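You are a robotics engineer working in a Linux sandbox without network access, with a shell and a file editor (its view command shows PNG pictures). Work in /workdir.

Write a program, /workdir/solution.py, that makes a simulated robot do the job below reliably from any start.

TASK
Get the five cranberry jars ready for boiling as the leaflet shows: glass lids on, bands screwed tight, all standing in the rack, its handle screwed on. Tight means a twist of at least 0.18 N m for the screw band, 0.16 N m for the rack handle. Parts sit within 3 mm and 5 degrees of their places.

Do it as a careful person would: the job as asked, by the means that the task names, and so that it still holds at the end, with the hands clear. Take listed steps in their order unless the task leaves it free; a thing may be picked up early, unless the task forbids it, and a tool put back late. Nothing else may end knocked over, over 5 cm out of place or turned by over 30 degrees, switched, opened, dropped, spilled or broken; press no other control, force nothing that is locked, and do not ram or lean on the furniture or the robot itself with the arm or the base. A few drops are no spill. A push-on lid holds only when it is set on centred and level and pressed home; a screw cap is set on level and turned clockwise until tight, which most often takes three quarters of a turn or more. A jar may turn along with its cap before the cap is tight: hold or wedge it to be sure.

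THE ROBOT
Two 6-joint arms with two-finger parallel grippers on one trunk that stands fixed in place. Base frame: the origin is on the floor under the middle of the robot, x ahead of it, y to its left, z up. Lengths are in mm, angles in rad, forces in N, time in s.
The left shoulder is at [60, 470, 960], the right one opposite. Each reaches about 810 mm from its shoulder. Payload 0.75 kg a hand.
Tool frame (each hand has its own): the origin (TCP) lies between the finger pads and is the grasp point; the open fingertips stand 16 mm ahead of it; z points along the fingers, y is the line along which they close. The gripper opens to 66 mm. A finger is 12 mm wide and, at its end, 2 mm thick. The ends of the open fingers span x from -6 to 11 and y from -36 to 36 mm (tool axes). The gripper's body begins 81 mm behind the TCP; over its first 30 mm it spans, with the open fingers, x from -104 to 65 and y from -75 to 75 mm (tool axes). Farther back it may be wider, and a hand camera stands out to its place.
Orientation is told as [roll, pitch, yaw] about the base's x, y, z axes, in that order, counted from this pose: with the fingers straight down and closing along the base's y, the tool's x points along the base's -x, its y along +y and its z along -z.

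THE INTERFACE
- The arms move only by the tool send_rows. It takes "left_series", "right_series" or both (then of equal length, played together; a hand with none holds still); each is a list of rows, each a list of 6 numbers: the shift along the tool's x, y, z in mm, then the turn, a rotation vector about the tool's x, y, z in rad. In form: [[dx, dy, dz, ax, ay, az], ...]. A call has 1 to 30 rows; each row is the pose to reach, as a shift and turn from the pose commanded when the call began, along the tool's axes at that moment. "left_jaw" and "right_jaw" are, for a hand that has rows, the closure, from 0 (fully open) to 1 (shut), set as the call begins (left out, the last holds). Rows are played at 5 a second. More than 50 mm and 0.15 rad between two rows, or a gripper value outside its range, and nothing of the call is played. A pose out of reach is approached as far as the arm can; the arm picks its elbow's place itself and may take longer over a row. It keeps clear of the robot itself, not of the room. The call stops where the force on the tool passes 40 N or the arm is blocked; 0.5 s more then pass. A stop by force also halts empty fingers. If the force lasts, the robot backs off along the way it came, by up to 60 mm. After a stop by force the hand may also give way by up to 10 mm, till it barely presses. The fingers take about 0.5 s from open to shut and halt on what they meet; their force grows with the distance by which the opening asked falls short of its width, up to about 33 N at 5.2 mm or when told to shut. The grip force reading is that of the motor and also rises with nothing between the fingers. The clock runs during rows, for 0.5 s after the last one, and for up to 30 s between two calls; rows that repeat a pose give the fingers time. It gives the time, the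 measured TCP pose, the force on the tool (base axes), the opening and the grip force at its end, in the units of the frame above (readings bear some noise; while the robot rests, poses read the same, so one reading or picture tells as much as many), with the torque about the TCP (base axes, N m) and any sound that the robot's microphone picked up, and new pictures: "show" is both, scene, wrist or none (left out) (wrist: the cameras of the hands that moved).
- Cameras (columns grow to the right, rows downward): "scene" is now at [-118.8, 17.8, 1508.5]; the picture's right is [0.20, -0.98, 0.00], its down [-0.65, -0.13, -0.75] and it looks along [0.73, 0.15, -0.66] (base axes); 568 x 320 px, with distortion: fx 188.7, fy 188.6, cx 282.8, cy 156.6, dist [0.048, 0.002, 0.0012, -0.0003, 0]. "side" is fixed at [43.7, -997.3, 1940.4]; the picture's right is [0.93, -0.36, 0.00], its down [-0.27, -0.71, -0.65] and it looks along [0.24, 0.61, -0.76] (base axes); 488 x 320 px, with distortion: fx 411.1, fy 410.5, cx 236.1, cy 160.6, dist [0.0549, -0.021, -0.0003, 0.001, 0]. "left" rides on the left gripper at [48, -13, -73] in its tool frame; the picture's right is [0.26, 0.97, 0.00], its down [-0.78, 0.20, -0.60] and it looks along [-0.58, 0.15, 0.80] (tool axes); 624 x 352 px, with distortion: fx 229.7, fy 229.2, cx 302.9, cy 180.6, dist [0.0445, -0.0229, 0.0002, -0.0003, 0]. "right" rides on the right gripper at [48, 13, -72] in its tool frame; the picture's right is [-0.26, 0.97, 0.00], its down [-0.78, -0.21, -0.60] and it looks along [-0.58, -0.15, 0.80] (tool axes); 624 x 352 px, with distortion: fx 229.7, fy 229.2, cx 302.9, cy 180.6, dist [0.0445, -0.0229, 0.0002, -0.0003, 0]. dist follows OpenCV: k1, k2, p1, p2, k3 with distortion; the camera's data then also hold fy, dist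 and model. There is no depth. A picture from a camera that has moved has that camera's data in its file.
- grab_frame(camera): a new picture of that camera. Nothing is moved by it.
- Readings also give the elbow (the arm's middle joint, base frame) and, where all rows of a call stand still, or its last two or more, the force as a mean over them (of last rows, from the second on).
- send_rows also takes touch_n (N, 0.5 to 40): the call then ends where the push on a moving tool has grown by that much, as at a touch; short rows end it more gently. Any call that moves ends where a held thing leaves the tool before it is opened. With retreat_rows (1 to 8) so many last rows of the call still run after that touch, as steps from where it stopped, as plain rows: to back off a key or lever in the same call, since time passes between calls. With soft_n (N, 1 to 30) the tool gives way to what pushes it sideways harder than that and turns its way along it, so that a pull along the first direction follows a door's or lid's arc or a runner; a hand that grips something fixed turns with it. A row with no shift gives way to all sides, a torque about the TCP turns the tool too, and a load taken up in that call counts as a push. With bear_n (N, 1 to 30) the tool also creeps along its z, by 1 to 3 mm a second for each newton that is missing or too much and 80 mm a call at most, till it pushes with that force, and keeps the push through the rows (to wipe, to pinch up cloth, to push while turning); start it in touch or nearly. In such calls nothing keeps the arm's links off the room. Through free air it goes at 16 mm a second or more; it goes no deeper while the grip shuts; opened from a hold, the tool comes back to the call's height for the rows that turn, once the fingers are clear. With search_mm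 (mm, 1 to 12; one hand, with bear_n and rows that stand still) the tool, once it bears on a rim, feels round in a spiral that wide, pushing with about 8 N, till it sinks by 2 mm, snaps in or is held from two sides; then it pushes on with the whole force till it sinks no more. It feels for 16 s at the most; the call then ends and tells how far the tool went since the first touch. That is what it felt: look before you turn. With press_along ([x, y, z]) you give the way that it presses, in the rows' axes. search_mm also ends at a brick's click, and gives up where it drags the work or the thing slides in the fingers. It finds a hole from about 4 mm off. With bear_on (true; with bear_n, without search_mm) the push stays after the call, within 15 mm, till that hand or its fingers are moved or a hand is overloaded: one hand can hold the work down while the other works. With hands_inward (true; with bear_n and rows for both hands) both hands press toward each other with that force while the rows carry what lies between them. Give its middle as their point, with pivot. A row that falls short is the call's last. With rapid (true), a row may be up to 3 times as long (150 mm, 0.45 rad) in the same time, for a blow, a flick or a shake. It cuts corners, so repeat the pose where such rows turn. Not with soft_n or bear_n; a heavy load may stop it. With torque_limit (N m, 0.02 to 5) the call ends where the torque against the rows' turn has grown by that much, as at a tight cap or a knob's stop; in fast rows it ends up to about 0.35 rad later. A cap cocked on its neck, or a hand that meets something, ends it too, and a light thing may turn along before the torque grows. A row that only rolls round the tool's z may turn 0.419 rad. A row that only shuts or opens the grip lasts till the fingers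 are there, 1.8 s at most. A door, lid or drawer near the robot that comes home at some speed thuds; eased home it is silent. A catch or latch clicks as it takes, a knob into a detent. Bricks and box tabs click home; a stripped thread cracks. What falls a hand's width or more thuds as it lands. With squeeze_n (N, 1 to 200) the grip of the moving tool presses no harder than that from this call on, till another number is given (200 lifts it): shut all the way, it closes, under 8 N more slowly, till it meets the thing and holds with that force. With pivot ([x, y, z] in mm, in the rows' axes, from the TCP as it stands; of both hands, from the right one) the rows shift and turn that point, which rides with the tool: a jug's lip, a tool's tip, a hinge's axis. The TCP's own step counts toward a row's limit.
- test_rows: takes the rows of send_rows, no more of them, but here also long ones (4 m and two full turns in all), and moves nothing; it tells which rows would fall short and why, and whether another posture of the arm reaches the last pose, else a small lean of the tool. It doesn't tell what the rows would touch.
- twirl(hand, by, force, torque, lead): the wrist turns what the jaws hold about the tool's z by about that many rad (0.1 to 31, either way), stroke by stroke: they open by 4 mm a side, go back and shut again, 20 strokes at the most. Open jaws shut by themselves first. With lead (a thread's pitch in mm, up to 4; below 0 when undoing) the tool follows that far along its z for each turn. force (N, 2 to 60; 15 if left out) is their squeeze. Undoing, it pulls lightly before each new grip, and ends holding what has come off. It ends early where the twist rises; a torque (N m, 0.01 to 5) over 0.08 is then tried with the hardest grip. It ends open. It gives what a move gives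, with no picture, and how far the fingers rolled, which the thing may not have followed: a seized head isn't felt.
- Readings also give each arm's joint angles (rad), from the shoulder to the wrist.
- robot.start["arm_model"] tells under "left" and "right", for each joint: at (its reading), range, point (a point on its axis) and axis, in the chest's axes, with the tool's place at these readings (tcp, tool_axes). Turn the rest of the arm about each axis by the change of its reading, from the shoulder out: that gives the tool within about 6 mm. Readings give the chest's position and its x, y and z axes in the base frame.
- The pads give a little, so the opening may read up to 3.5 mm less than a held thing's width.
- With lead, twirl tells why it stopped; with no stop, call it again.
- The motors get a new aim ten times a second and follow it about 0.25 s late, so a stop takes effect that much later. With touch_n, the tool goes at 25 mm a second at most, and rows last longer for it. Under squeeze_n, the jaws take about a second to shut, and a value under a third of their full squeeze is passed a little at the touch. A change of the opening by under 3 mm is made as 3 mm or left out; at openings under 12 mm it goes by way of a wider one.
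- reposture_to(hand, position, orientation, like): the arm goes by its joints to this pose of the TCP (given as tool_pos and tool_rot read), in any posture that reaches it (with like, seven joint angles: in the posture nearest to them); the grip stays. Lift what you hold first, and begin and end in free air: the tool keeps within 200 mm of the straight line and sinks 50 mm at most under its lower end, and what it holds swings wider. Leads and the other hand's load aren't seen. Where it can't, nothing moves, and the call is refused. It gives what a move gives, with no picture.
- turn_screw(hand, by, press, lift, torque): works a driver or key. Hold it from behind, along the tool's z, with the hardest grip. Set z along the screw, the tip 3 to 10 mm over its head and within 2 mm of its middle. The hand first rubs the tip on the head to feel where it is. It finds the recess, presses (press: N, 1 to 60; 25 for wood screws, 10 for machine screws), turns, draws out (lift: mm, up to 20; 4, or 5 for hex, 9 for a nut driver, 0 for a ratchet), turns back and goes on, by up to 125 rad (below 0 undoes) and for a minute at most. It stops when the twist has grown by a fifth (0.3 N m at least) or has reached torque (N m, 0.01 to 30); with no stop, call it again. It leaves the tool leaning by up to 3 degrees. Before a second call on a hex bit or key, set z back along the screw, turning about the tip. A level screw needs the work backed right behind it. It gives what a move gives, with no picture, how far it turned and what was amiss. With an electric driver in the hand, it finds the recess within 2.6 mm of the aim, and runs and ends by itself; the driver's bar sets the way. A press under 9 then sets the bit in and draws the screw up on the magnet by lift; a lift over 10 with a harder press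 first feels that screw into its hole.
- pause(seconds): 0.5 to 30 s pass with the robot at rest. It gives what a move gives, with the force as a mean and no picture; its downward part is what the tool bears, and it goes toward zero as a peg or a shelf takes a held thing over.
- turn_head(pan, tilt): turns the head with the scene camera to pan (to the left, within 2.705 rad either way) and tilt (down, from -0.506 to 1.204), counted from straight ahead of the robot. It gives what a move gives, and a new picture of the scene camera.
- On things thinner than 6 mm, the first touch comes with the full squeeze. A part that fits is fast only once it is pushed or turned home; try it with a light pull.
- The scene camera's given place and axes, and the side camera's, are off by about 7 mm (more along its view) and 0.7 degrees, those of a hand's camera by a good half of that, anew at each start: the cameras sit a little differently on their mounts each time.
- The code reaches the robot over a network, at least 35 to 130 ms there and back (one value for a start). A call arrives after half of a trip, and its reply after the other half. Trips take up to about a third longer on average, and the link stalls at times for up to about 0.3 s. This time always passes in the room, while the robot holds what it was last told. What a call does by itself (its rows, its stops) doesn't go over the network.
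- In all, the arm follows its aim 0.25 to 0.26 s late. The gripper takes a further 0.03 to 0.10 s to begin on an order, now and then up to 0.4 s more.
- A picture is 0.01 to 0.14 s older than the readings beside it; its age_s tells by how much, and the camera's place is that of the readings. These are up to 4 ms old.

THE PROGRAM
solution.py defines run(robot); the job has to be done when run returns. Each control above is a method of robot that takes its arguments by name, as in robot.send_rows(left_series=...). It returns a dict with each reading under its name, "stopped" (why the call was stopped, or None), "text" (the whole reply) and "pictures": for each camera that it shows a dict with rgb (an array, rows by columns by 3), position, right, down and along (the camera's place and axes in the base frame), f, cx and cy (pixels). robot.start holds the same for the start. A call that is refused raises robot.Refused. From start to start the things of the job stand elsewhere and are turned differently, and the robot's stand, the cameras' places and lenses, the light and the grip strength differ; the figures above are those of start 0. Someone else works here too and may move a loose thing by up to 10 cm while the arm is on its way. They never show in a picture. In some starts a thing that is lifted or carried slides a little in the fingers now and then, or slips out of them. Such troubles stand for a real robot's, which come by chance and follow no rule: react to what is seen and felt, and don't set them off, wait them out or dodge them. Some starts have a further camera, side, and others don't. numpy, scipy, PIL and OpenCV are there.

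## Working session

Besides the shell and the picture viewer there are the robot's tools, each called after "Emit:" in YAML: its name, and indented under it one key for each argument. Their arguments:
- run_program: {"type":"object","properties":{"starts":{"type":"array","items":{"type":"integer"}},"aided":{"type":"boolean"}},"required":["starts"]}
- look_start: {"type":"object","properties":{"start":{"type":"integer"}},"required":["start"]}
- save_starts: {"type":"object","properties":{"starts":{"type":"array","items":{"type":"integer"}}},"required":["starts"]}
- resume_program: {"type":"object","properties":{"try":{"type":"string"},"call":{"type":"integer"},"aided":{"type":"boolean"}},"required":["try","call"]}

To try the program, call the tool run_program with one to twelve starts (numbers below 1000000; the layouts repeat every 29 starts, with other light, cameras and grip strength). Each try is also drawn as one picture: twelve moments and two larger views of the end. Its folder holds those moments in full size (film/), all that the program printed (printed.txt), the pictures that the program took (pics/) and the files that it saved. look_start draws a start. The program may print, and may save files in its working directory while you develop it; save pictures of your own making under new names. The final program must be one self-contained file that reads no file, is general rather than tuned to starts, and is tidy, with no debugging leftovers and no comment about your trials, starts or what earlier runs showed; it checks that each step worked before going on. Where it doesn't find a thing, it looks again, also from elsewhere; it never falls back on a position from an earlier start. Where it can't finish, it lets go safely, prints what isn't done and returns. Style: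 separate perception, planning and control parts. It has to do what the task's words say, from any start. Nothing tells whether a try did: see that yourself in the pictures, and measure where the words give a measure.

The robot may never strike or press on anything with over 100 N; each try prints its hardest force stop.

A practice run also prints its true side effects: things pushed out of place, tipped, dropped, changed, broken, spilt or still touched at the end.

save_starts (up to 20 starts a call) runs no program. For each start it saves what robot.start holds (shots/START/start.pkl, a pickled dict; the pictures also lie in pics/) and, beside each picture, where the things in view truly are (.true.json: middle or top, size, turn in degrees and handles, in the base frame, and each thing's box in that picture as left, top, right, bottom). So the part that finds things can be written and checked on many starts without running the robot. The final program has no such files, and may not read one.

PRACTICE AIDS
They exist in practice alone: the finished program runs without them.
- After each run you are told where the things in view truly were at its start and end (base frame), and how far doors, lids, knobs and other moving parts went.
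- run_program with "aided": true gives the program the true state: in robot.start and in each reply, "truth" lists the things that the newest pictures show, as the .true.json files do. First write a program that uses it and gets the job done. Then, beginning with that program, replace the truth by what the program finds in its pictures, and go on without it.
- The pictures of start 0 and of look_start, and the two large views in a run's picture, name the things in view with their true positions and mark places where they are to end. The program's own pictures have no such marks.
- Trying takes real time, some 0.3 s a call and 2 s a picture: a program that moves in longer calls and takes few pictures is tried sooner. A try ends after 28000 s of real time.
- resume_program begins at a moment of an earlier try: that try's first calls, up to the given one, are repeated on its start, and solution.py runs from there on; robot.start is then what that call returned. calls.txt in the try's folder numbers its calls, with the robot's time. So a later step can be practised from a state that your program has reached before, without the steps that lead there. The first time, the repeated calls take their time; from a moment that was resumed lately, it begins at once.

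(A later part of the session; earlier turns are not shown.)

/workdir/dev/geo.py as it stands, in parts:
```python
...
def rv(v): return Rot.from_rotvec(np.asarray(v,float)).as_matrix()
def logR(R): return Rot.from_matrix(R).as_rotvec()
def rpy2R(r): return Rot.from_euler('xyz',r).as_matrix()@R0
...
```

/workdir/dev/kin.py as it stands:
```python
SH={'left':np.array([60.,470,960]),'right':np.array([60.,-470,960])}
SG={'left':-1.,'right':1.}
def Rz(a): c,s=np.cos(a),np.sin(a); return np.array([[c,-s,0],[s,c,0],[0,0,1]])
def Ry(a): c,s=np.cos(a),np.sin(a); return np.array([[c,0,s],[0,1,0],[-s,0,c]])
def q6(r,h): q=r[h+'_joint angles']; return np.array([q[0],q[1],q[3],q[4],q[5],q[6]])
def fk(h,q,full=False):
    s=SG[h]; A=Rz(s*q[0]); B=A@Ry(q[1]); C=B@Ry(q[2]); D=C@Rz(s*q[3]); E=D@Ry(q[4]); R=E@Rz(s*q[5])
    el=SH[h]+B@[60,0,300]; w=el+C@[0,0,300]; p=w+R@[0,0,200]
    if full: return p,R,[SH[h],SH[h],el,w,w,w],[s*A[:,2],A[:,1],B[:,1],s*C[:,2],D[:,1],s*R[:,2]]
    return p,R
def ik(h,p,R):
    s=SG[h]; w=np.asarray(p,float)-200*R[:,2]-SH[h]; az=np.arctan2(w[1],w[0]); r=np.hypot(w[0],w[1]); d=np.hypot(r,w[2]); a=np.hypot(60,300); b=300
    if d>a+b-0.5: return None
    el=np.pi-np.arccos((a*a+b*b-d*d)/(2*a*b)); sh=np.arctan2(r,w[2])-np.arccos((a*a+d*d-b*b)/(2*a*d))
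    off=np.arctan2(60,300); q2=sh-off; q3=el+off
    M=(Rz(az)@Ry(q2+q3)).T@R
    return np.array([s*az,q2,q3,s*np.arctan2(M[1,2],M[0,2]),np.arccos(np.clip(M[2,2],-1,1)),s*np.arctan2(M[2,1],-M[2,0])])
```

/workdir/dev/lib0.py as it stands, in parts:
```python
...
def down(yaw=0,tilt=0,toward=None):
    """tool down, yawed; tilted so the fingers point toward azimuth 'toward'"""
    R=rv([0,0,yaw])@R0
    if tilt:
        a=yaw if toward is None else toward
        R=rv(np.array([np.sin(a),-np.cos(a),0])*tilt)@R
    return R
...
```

```bash
cd /workdir
cat > dev/e3.py <<'E'
def run(robot):
    rng=np.random.default_rng(1); log=[]; S={}
    st=robot.start
    for h in SH: S[h]=[np.array(st[h+'_tool_pos']),rpy2R(st[h+'_tool_rot'])]
    def rec(tag,rep): log.append((tag,{h:(S[h][0].copy(),S[h][1].copy()) for h in SH},{k:v for k,v in rep.items() if k not in('pictures','truth','arm_model')}))
    def go(tag,T,step=50,extra=0):
        n=1; D={}
        for h,(p,R) in T.items():
            p0,Rc=S[h]; D[h]=np.r_[Rc.T@(np.asarray(p,float)-p0),logR(Rc.T@R)]
            n=max(n,int(np.ceil(max(np.linalg.norm(D[h][:3])/step,np.linalg.norm(D[h][3:])/.14)+1e-6)))
        rep=robot.send_rows(**{h+'_series':[(D[h]*min(1,(k+1)/n)).tolist() for k in range(n+extra)] for h in T})
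        for h,(p,R) in T.items(): S[h]=[np.array(p,float),R]
        rec(tag,rep); return rep
    rec('start',st)
    go('still',{h:S[h] for h in SH})
    go('up',{'left':([380,250,1000],down(0)),'right':([380,-250,1000],down(0))})
    go('still',{h:S[h] for h in SH})
    for h in SH:
        p=[380,-SG[h]*250,1000]; rep=robot.reposture_to(hand=h,position=p,orientation=[0,0,0]); S[h]=[np.array(p,float),down(0)]; rec('repost',rep)
    base={'left':([360,120,900],down(-0.8)),'right':([470,-250,900],down(0.4,0.2))}
    go('far',base); go('still',base); go('still',base)
    for ax in range(3):
        for d in [1,2,3,4,6,8,7,6,5,4,3,2,0,-2,0]:
            go('step%d'%ax,{h:(np.array(p)+d*np.eye(3)[ax],R) for h,(p,R) in base.items()})
    for k in range(25):
        T={}
        for h,(p,R) in base.items():
            while True:
                pp=np.array(p)+rng.normal(size=3)*[40,40,15]; RR=rv(rng.normal(size=3)*[.1,.1,.4])@R; q=ik(h,pp,RR)
                if q is not None and q[2]>.5 and pp[2]>870 and (h=='right' or pp[1]>60): break
            T[h]=(pp,RR)
        go('rand',T,step=30,extra=k%2*2); go('still',T)
    pickle.dump(log,open('log.pkl','wb'))
E
cat dev/lib0.py dev/kin.py dev/e3.py > solution.py
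```

```text
(no output)
```

Emit:
run_program:
  starts: [1,2,22]

```text
start 1: the program ran to its end; ended at 103 s after 103 calls; force stops 0; side effects: none; picture: runs/006_start1/film.png
truly, at the start (base frame, mm): preserving rack middle [572.0, 94.0, 756.0], turned -94.0 degrees; cranberry jar middle [623.0, 375.0, 785.0], turned -90.0 degrees; glass sealing lid middle [623.0, -89.0, 757.0], turned -90.0 degrees; cranberry jar middle [623.0, 289.0, 785.0], turned -90.0 degrees; glass sealing lid middle [646.0, -251.0, 757.0], turned 96.0 degrees; cranberry jar middle [535.0, 461.0, 785.0], turned -90.0 degrees; glass sealing lid middle [552.0, -249.0, 757.0], turned -126.0 degrees; cranberry jar middle [535.0, 375.0, 785.0], turned -90.0 degrees; glass sealing lid middle [535.0, -89.0, 757.0], turned -90.0 degrees; cranberry jar middle [535.0, 289.0, 785.0], turned -90.0 degrees; glass sealing lid middle [637.0, -173.0, 757.0], turned -180.0 degrees; screw band middle [447.0, 375.0, 761.0], turned -90.0 degrees; screw band middle [455.0, 282.0, 761.0], turned -138.0 degrees; screw band middle [447.0, -89.0, 761.0], turned -90.0 degrees; screw band middle [447.0, -175.0, 761.0], turned -90.0 degrees; screw band middle [447.0, -261.0, 761.0], turned -90.0 degrees
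truly, at the end (base frame, mm): preserving rack middle [572.0, 94.0, 756.0], turned -94.0 degrees; cranberry jar middle [623.0, 375.0, 785.0], turned -90.0 degrees; glass sealing lid middle [623.0, -89.0, 757.0], turned -90.0 degrees; cranberry jar middle [623.0, 289.0, 785.0], turned -90.0 degrees; glass sealing lid middle [646.0, -251.0, 757.0], turned 96.0 degrees; cranberry jar middle [535.0, 461.0, 785.0], turned -90.0 degrees; glass sealing lid middle [552.0, -249.0, 757.0], turned -126.0 degrees; cranberry jar middle [535.0, 375.0, 785.0], turned -90.0 degrees; glass sealing lid middle [535.0, -89.0, 757.0], turned -90.0 degrees; cranberry jar middle [535.0, 289.0, 785.0], turned -90.0 degrees; glass sealing lid middle [637.0, -173.0, 757.0], turned -180.0 degrees; screw band middle [447.0, 375.0, 761.0], turned -90.0 degrees; screw band middle [455.0, 282.0, 761.0], turned -138.0 degrees; screw band middle [447.0, -89.0, 761.0], turned -90.0 degrees; screw band middle [447.0, -175.0, 761.0], turned -90.0 degrees; screw band middle [447.0, -261.0, 761.0], turned -90.0 degrees

start 2: the program ran to its end; ended at 112 s after 103 calls; force stops 0; side effects: none; picture: runs/006_start2/film.png
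truly, at the start (base frame, mm): preserving rack middle [495.0, 70.0, 756.0], turned -89.0 degrees; cranberry jar middle [623.0, 325.0, 785.0], turned -90.0 degrees; glass sealing lid middle [623.0, -139.0, 757.0], turned -90.0 degrees; cranberry jar middle [623.0, 239.0, 785.0], turned -90.0 degrees; glass sealing lid middle [551.0, -325.0, 757.0], turned -93.0 degrees; cranberry jar middle [535.0, 411.0, 785.0], turned -90.0 degrees; glass sealing lid middle [646.0, -297.0, 757.0], turned -47.0 degrees; cranberry jar middle [535.0, 325.0, 785.0], turned -90.0 degrees; glass sealing lid middle [535.0, -139.0, 757.0], turned -90.0 degrees; cranberry jar middle [535.0, 239.0, 785.0], turned -90.0 degrees; glass sealing lid middle [553.0, -251.0, 757.0], turned 42.0 degrees; screw band middle [433.0, 381.0, 761.0], turned -163.0 degrees; screw band middle [447.0, 239.0, 761.0], turned -90.0 degrees; screw band middle [447.0, -139.0, 761.0], turned -90.0 degrees; screw band middle [447.0, -225.0, 761.0], turned -90.0 degrees; screw band middle [447.0, -311.0, 761.0], turned -90.0 degrees
truly, at the end (base frame, mm): preserving rack middle [495.0, 70.0, 756.0], turned -89.0 degrees; cranberry jar middle [623.0, 325.0, 785.0], turned -90.0 degrees; glass sealing lid middle [623.0, -139.0, 757.0], turned -90.0 degrees; cranberry jar middle [623.0, 239.0, 785.0], turned -90.0 degrees; glass sealing lid middle [551.0, -325.0, 757.0], turned -93.0 degrees; cranberry jar middle [535.0, 411.0, 785.0], turned -90.0 degrees; glass sealing lid middle [646.0, -297.0, 757.0], turned -47.0 degrees; cranberry jar middle [535.0, 325.0, 785.0], turned -90.0 degrees; glass sealing lid middle [535.0, -139.0, 757.0], turned -90.0 degrees; cranberry jar middle [535.0, 239.0, 785.0],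 turned -90.0 degrees; glass sealing lid middle [553.0, -251.0, 757.0], turned 42.0 degrees; screw band middle [433.0, 381.0, 761.0], turned -163.0 degrees; screw band middle [447.0, 239.0, 761.0], turned -90.0 degrees; screw band middle [447.0, -139.0, 761.0], turned -90.0 degrees; screw band middle [447.0, -225.0, 761.0], turned -90.0 degrees; screw band middle [447.0, -311.0, 761.0], turned -90.0 degrees

start 22: the program ran to its end; ended at 102 s after 103 calls; force stops 0; side effects: none; picture: runs/006_start22/film.png
truly, at the start (base frame, mm): preserving rack middle [508.0, -6.0, 756.0], turned 5.0 degrees; cranberry jar middle [612.0, 267.0, 785.0], turned -84.0 degrees; glass sealing lid middle [601.0, -203.0, 757.0], turned 102.0 degrees; cranberry jar middle [623.0, 189.0, 785.0], turned -90.0 degrees; glass sealing lid middle [623.0, -275.0, 757.0], turned -90.0 degrees; cranberry jar middle [535.0, 361.0, 785.0], turned -90.0 degrees; glass sealing lid middle [600.0, -353.0, 757.0], turned 92.0 degrees; cranberry jar middle [535.0, 275.0, 785.0], turned -90.0 degrees; glass sealing lid middle [535.0, -189.0, 757.0], turned -90.0 degrees; cranberry jar middle [535.0, 189.0, 785.0], turned -90.0 degrees; glass sealing lid middle [535.0, -275.0, 757.0], turned -90.0 degrees; screw band middle [330.0, 283.0, 755.0], turned 92.0 degrees; screw band middle [447.0, 189.0, 761.0], turned -90.0 degrees; screw band middle [435.0, -197.0, 761.0], turned -14.0 degrees; screw band middle [447.0, -275.0, 761.0], turned -90.0 degrees; screw band middle [469.0, -354.0, 761.0], turned -88.0 degrees
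truly, at the end (base frame, mm): preserving rack middle [508.0, -6.0, 756.0], turned 5.0 degrees; cranberry jar middle [612.0, 267.0, 785.0], turned -84.0 degrees; glass sealing lid middle [601.0, -203.0, 757.0], turned 102.0 degrees; cranberry jar middle [623.0, 189.0, 785.0], turned -90.0 degrees; glass sealing lid middle [623.0, -275.0, 757.0], turned -90.0 degrees; cranberry jar middle [535.0, 361.0, 785.0], turned -90.0 degrees; glass sealing lid middle [600.0, -353.0, 757.0], turned 92.0 degrees; cranberry jar middle [535.0, 275.0, 785.0], turned -90.0 degrees; glass sealing lid middle [535.0, -189.0, 757.0], turned -90.0 degrees; cranberry jar middle [535.0, 189.0, 785.0], turned -90.0 degrees; glass sealing lid middle [535.0, -275.0, 757.0], turned -90.0 degrees; screw band middle [330.0, 283.0, 755.0], turned 92.0 degrees; screw band middle [447.0, 189.0, 761.0], turned -90.0 degrees; screw band middle [435.0, -197.0, 761.0], turned -14.0 degrees; screw band middle [447.0, -275.0, 761.0], turned -90.0 degrees; screw band middle [469.0, -354.0, 761.0], turned -88.0 degrees
```

```bash
cd /workdir; ls dev runs; cat dev/lib0.py; cat dev/kin.py; cat dev/e3.py
```

```text
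dev:
e1.py
e2.py
e3.py
geo.py
kin.py
lib0.py
mont.py
poses.pkl
poses2.pkl
t1.py
t10.py
t11.py
t2.py
t3.py
t4.py
t5.py
t6.py
t7.py
t8.py
t9.py

runs:
003_start7
004_start7
005_start1
005_start2
005_start22
005_start3
006_start1
006_start2
006_start22
import numpy as np, cv2, pickle, time, json
from scipy.spatial.transform import Rotation as Rot
R0=np.diag([-1.,1,-1])
def rv(v): return Rot.from_rotvec(np.asarray(v,float)).as_matrix()
def logR(R): return Rot.from_matrix(R).as_rotvec()
def rpy2R(r): return Rot.from_euler('xyz',r).as_matrix()@R0
def R2rpy(R): return Rot.from_matrix(R@R0).as_euler('xyz')
def down(yaw=0,tilt=0,toward=None):
    """tool down, yawed; tilted so the fingers point toward azimuth 'toward'"""
    R=rv([0,0,yaw])@R0
    if tilt:
        a=yaw if toward is None else toward
        R=rv(np.array([np.sin(a),-np.cos(a),0])*tilt)@R
    return R
class Ex:
    def __init__(s,robot):
        s.r=robot; s.last=robot.start; s.log=[]; s.keep('start',robot.start)
    def keep(s,tag,rep):
        s.last={**s.last,**rep}
        s.log.append((tag,rep))
        return rep
    def pose(s,h): return np.array(s.last[h+'_tool_pos']),rpy2R(s.last[h+'_tool_rot'])
    def rows(s,h,p,R,step=40,ang=0.12,n=None):
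        p0,Rc=s.pose(h)
        d=Rc.T@(np.asarray(p,float)-p0); w=logR(Rc.T@R)
        n=n or max(1,int(np.ceil(max(np.linalg.norm(d)/step,np.linalg.norm(w)/ang))))
        return [list(map(float,np.r_[d,w]*(k+1)/n)) for k in range(n)]
    def send(s,h,rows,tag='',**kw):
        if 'jaw' in kw: kw[h+'_jaw']=kw.pop('jaw')
        t=time.time()
        rep=s.r.send_rows(**{h+'_series':rows},**kw)
        s.keep(tag,rep); s.show(h,tag,rep,time.time()-t); return rep
    def show(s,h,tag,rep,dt=0):
        print(tag,h,'t',rep.get('clock'),'pos',rep[h+'_tool_pos'],'rot',rep[h+'_tool_rot'],'F',rep[h+'_wrist_force'],'T',rep[h+'_wrist_torque'],'w',rep[h+'_grip_width'],rep[h+'_grasp_force'],'stop',rep['stopped'],'(%.1fs)'%dt)
    def go(s,h,p,R,tag='go',step=40,ang=0.12,**kw):
        rows=s.rows(h,p,R,step,ang)
        if len(rows)>30:
            s.send(h,rows[:25],tag); rows=s.rows(h,p,R,step,ang)
        return s.send(h,rows,tag,**kw)
    def pic(s,cam,tag=''):
        t=time.time(); rep=s.r.grab_frame(camera=cam); s.keep(tag,rep); print('pic',cam,tag,'%.1fs'%(time.time()-t)); return rep
    def save(s,name='log.pkl'):
        pickle.dump(s.log,open(name,'wb'))
SH={'left':np.array([60.,470,960]),'right':np.array([60.,-470,960])}
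SG={'left':-1.,'right':1.}
def Rz(a): c,s=np.cos(a),np.sin(a); return np.array([[c,-s,0],[s,c,0],[0,0,1]])
def Ry(a): c,s=np.cos(a),np.sin(a); return np.array([[c,0,s],[0,1,0],[-s,0,c]])
def q6(r,h): q=r[h+'_joint angles']; return np.array([q[0],q[1],q[3],q[4],q[5],q[6]])
def fk(h,q,full=False):
    s=SG[h]; A=Rz(s*q[0]); B=A@Ry(q[1]); C=B@Ry(q[2]); D=C@Rz(s*q[3]); E=D@Ry(q[4]); R=E@Rz(s*q[5])
    el=SH[h]+B@[60,0,300]; w=el+C@[0,0,300]; p=w+R@[0,0,200]
    if full: return p,R,[SH[h],SH[h],el,w,w,w],[s*A[:,2],A[:,1],B[:,1],s*C[:,2],D[:,1],s*R[:,2]]
    return p,R
def ik(h,p,R):
    s=SG[h]; w=np.asarray(p,float)-200*R[:,2]-SH[h]; az=np.arctan2(w[1],w[0]); r=np.hypot(w[0],w[1]); d=np.hypot(r,w[2]); a=np.hypot(60,300); b=300
    if d>a+b-0.5: return None
    el=np.pi-np.arccos((a*a+b*b-d*d)/(2*a*b)); sh=np.arctan2(r,w[2])-np.arccos((a*a+d*d-b*b)/(2*a*d))
    off=np.arctan2(60,300); q2=sh-off; q3=el+off
    M=(Rz(az)@Ry(q2+q3)).T@R
    return np.array([s*az,q2,q3,s*np.arctan2(M[1,2],M[0,2]),np.arccos(np.clip(M[2,2],-1,1)),s*np.arctan2(M[2,1],-M[2,0])])
def run(robot):
    rng=np.random.default_rng(1); log=[]; S={}
    st=robot.start
    for h in SH: S[h]=[np.array(st[h+'_tool_pos']),rpy2R(st[h+'_tool_rot'])]
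    def rec(tag,rep): log.append((tag,{h:(S[h][0].copy(),S[h][1].copy()) for h in SH},{k:v for k,v in rep.items() if k not in('pictures','truth','arm_model')}))
    def go(tag,T,step=50,extra=0):
        n=1; D={}
        for h,(p,R) in T.items():
            p0,Rc=S[h]; D[h]=np.r_[Rc.T@(np.asarray(p,float)-p0),logR(Rc.T@R)]
            n=max(n,int(np.ceil(max(np.linalg.norm(D[h][:3])/step,np.linalg.norm(D[h][3:])/.14)+1e-6)))
        rep=robot.send_rows(**{h+'_series':[(D[h]*min(1,(k+1)/n)).tolist() for k in range(n+extra)] for h in T})
        for h,(p,R) in T.items(): S[h]=[np.array(p,float),R]
        rec(tag,rep); return rep
    rec('start',st)
    go('still',{h:S[h] for h in SH})
    go('up',{'left':([380,250,1000],down(0)),'right':([380,-250,1000],down(0))})
    go('still',{h:S[h] for h in SH})
    for h in SH:
        p=[380,-SG[h]*250,1000]; rep=robot.reposture_to(hand=h,position=p,orientation=[0,0,0]); S[h]=[np.array(p,float),down(0)]; rec('repost',rep)
    base={'left':([360,120,900],down(-0.8)),'right':([470,-250,900],down(0.4,0.2))}
    go('far',base); go('still',base); go('still',base)
    for ax in range(3):
        for d in [1,2,3,4,6,8,7,6,5,4,3,2,0,-2,0]:
            go('step%d'%ax,{h:(np.array(p)+d*np.eye(3)[ax],R) for h,(p,R) in base.items()})
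    for k in range(25):
        T={}
        for h,(p,R) in base.items():
            while True:
                pp=np.array(p)+rng.normal(size=3)*[40,40,15]; RR=rv(rng.normal(size=3)*[.1,.1,.4])@R; q=ik(h,pp,RR)
                if q is not None and q[2]>.5 and pp[2]>870 and (h=='right' or pp[1]>60): break
            T[h]=(pp,RR)
        go('rand',T,step=30,extra=k%2*2); go('still',T)
    pickle.dump(log,open('log.pkl','wb'))
```

```bash
cd /workdir; cat dev/geo.py
```

```text
import numpy as np, cv2, pickle
from scipy.spatial.transform import Rotation as Rot
from scipy.optimize import least_squares
from scipy import ndimage as ndi
R0=np.diag([-1.,1,-1])
def rv(v): return Rot.from_rotvec(np.asarray(v,float)).as_matrix()
def logR(R): return Rot.from_matrix(R).as_rotvec()
def rpy2R(r): return Rot.from_euler('xyz',r).as_matrix()@R0
class Cam:
    def __init__(s,p=None):
        if p is None: return
        s.rgb=p['rgb']; s.C=np.array(p['position'],float)
        M=np.array([p['right'],p['down'],p['along']],float).T
        u,_,vt=np.linalg.svd(M); s.R=u@vt
        s.fx=p['f']; s.fy=p.get('fy',p['f']); s.cx=p['cx']; s.cy=p['cy']; s.dist=np.array(p.get('dist',np.zeros(5)),float)
    def moved(s,x):
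        c=Cam(); c.__dict__=dict(s.__dict__); c.C=s.C+x[:3]; c.R=rv(x[3:6])@s.R; return c
    def proj(s,P):
        X=(np.asarray(P,float)-s.C)@s.R
        z=np.maximum(X[...,2],1e-3); x=X[...,0]/z; y=X[...,1]/z; r2=np.minimum(x*x+y*y,3.2)
        k1,k2,p1,p2,k3=s.dist
        d=1+k1*r2+k2*r2*r2+k3*r2**3
        return np.stack([s.fx*(x*d+2*p1*x*y+p2*(r2+2*x*x))+s.cx, s.fy*(y*d+p1*(r2+2*y*y)+2*p2*x*y)+s.cy],-1)
    def ray(s,uv):
        uv=np.asarray(uv,float).reshape(-1,1,2)
        K=np.array([[s.fx,0,s.cx],[0,s.fy,s.cy],[0,0,1]])
        n=cv2.undistortPointsIter(uv,K,s.dist,None,None,(3,30,1e-9)).reshape(-1,2)
        return np.c_[n,np.ones(len(n))]@s.R.T
    def onz(s,uv,z):
        d=s.ray(uv); return s.C+d*((z-s.C[2])/d[:,2:3])
def circ(c,r,n=90):
    a=np.linspace(0,2*np.pi,n,endpoint=False)
    return np.asarray(c,float)+r*np.c_[np.cos(a),np.sin(a),0*a]
def draw(cam,curves,S=2,col=(0,255,0),im=None):
    if im is None: im=cv2.resize(cam.rgb[...,::-1],None,fx=S,fy=S,interpolation=cv2.INTER_CUBIC)
    for P in curves:
        for u in (cam.proj(P)+0.5)*S-0.5:
            if 0<=u[0]<im.shape[1] and 0<=u[1]<im.shape[0]: cv2.circle(im,(int(round(u[0]*8)),int(round(u[1]*8))),5,col,-1,cv2.LINE_AA,3)
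    return im
def topview(cam,z,x0,x1,y0,y1,s=2):
    xs=np.arange(x1,x0,-1/s); ys=np.arange(y1,y0,-1/s)
    X,Y=np.meshgrid(xs,ys,indexing='ij'); uv=cam.proj(np.stack([X,Y,X*0+z],-1)).astype(np.float32)
    return cv2.remap(cam.rgb[...,::-1].copy(),uv[...,0],uv[...,1],cv2.INTER_CUBIC)
def pics(path,cam=None):
    out=[]
    for t,r in pickle.load(open(path,'rb')):
        for c,p in (r.get('pictures') or {}).items():
            if cam is None or c==cam: out.append((t,r,p))
    return out
def truthcurves(truth):
    cs=[]
    for t in truth:
        x,y,z=t['centre']; z0,z1=t['foot_top_z']
        if 'band' in t['name']: cs+=[circ([x,y,z+9.5],28,50),circ([x,y,z+9.5],18.5,40)]
        if 'lid' in t['name']: cs+=[circ([x,y,z1],24.5,50)]
        if 'jar' in t['name']: cs+=[circ([x,y,z1],24,50),circ([x,y,z0],27,50)]
        if 'rack' in t['name']:
            cs+=[circ([x,y,z0+3],104,150)]
            for k in range(5):
                a=np.radians(t['yaw']+90+72*k); cs+=[circ([x+72*np.cos(a),y+72*np.sin(a),z1],31,50)]
    return cs
def nominal(h):
    s=-1 if h=='left' else 1
    c=Cam(); c.C=np.array([48.3,12.8*s,-72.8]); M=np.array([[-.256*s,.967,0],[-.776,-.205*s,-.597],[-.577,-.153*s,.8025]]).T
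    u,_,vt=np.linalg.svd(M); c.R=u@vt; c.fx=229.7; c.fy=229.2; c.cx=302.9; c.cy=180.6; c.dist=np.array([0.0445,-0.0229,0.0002,-0.0003,0]); return c
class Img:
    def __init__(s,rgb):
        s.rgb=rgb; f=rgb.astype(np.float32); s.f=cv2.GaussianBlur(f,(0,0),0.8); nm=2*np.sqrt(cv2.GaussianBlur(f.mean(2),(0,0),6)+4)[...,None]
        s.gx=cv2.Sobel(s.f,-1,1,0,scale=1/8)/nm; s.gy=cv2.Sobel(s.f,-1,0,1,scale=1/8)/nm
        xx=(s.gx**2).sum(2); yy=(s.gy**2).sum(2); xy=(s.gx*s.gy).sum(2)
        s.ab=np.dstack([xx-yy,2*xy])/(xx+yy+0.35**2)[...,None]; s.cache={}
    def blur(s,sg):
        if sg not in s.cache: s.cache[sg]=cv2.GaussianBlur(s.ab,(0,0),sg) if sg else s.ab
        return s.cache[sg]
    def score(s,uv,n,sg=0):
        ab=samp(s.blur(sg),uv); return ab[...,0]*(n[...,0]**2-n[...,1]**2)+ab[...,1]*2*n[...,0]*n[...,1]
    def edges(s,uv,n,reach):
        o=np.arange(-reach-.5,reach+.6,.5,dtype=np.float32); G=uv[:,None]+o[None,:,None]*n[:,None]
        gx=samp(s.gx,G); gy=samp(s.gy,G)
        gn=np.linalg.norm(gx*n[:,None,None,0]+gy*n[:,None,None,1],axis=-1); gt=np.linalg.norm(gx*n[:,None,None,1]-gy*n[:,None,None,0],axis=-1)
        pk=(gn[:,1:-1]>=gn[:,:-2])&(gn[:,1:-1]>gn[:,2:])&(gn[:,1:-1]>1.5*gt[:,1:-1])
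        w=gn[:,1:-1]**2/(gn[:,1:-1]**2+0.3**2)*pk
        k=np.argmax(w*np.sqrt(gn[:,1:-1])*np.exp(-(o[1:-1]/reach)**2),1); i=np.arange(len(uv))
        a,b,c=gn[i,k],gn[i,k+1],gn[i,k+2]
        return o[k+1]+0.25*(a-c)/np.minimum(a-2*b+c,-1e-6)*pk[i,k], w[i,k]
def samp(im,uv):
    sh=uv.shape[:-1]; u=np.ascontiguousarray(uv,np.float32).reshape(-1,2); n=len(u); m=-(-n//1024)*1024
    u=np.concatenate([u,np.zeros((m-n,2),np.float32)]).reshape(-1,1024,2)
    return cv2.remap(im,u,None,cv2.INTER_LINEAR).reshape(m,-1)[:n].reshape(*sh,-1)
def normals(cam,P,T):
    uv=cam.proj(P); t=cam.proj(P+0.2*T)-uv; t/=np.linalg.norm(t,axis=-1,keepdims=True)+1e-9
    return uv,np.stack([t[...,1],-t[...,0]],-1)
def ring(c,r,n=60):
    a=np.linspace(0,2*np.pi,n,endpoint=False); e=np.c_[np.cos(a),np.sin(a),0*a]
    return np.asarray(c,float)+r*e,np.c_[-e[:,1],e[:,0],0*a]
def seg(a,b,n=30):
    a=np.array(a,float); b=np.array(b,float)
    return a+np.linspace(0,1,n)[:,None]*(b-a),np.tile((b-a)/np.linalg.norm(b-a),(n,1))
def cat(L): return np.vstack([l[0] for l in L]),np.vstack([l[1] for l in L])
def search(img,fun,sig,n,rng,N=1500,scales=(4,2,1)):
    """fun(x)->uv"""
    k=len(sig); u0=fun(np.zeros(k)); J=np.stack([fun(np.eye(k)[i]*sig[i]*.05)-u0 for i in range(k)],-1)/.05
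    X=rng.normal(size=(N,k))
    for it,sg in enumerate([s for s in scales for _ in range(2)]):
        sc=img.score(u0+np.einsum('pck,nk->npc',J,X),n,sg).mean(1)*np.exp(-0.01*(X**2).sum(1))
        o=np.argsort(-sc); E=X[o[:N//25]]
        X=E[rng.integers(len(E),size=N)]+0.6*(E[rng.integers(len(E),size=N)]-E[rng.integers(len(E),size=N)])*rng.random((N,1))+rng.normal(size=(N,k))*0.02*sg; X[:len(E)]=E
    return E[0]*sig
def refine(img,fun,x,sig,n,reaches=(4,3,2,2)):
    k=len(sig)
    for reach in reaches:
        u0=fun(x); J=np.stack([((fun(x+np.eye(k)[i]*sig[i]*.01)-u0)*n).sum(1) for i in range(k)],-1)/.01
        d,w=img.edges(u0,n,reach); dx=np.zeros(k)
        for c in (reach,reach/2,max(reach/4,.7)):
            W=w/(1+((d-J@dx)/c)**2)**2/1.5**2; H=J.T@(W[:,None]*J)+np.eye(k)
            dx=np.linalg.solve(H,J.T@(W*d)-x/sig)
        x=x+dx*sig
    return x,np.linalg.inv(H)*np.outer(sig,sig),w*(np.abs(d-J@dx)<1),d-J@dx
np.set_printoptions(suppress=True,linewidth=200)
def fing(w):
    L=[]
    for s in (-1,1):
        y=w/2
        L+=[seg([7.2,s*y,15.2],[.5,s*y,15.2],8),seg([-1.9,s*y,12.7],[-23.5,s*(y+5.7),-50],40),seg([9.12,s*(y+1.32),13.2],[17.1,s*(y+17),-25],40)]
    return cat(L)
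def mountfit(h,rgbs,w,rng):
    c=nominal(h); P,T=fing(w); u,n=normals(c,P,T); sig=np.array([3,3,3.3,.004,.004,.004]); out=[]
    for rgb in rgbs:
        im=Img(rgb); f=lambda x:c.moved(x).proj(P); x=search(im,f,sig,n,rng,N=600); x,C,wt,res=refine(im,f,x,sig,n); out.append(np.r_[x,wt.mean()])
    return np.array(out)
def fingermask(mount,w):
    m=np.zeros((352,624),np.uint8)
    for s in (-1,1):
        y=w/2; P=np.array([[8.7,s*y,15.2],[-1,s*y,15.2],[-23.5,s*(y+5.7),-50],[17.1,s*(y+17),-25]]); u=mount.proj(P)
        a=u[1]+(u[2]-u[1])*4; b=u[0]+(u[3]-u[0])*6
        cv2.fillPoly(m,[np.array([u[0],u[1],a,[b[0],a[1]],b]).astype(np.int32)],1)
    return cv2.dilate(m,np.ones((7,7),np.uint8))
def hidden(C,P,cyl):
    out=np.zeros(len(P),bool)
    for c,r,z0,z1 in cyl:
        d=C-P; ta=np.clip((z0-P[:,2])/d[:,2],0,1); tb=np.clip((z1-P[:,2])/d[:,2],0,1)
        t=np.clip(((c[:2]-P[:,:2])*d[:,:2]).sum(1)/(d[:,:2]**2).sum(1),ta,tb)
        out|=(np.linalg.norm(P[:,:2]+t[:,None]*d[:,:2]-c[:2],axis=1)<r)&(tb>ta)
    return out
def visible(cam,P,mask,cyl,m=4):
    u=cam.proj(P); X=(P-cam.C)@cam.R
    ok=(u[:,0]>m)&(u[:,0]<mask.shape[1]-1-m)&(u[:,1]>m)&(u[:,1]<mask.shape[0]-1-m)&(X[:,2]>0.5*np.linalg.norm(X,axis=1))
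    ui=np.clip(u,0,np.array(mask.shape[::-1])-1).astype(int)
    return ok&(mask[ui[:,1],ui[:,0]]==0)&~hidden(cam.C,P,cyl)
```

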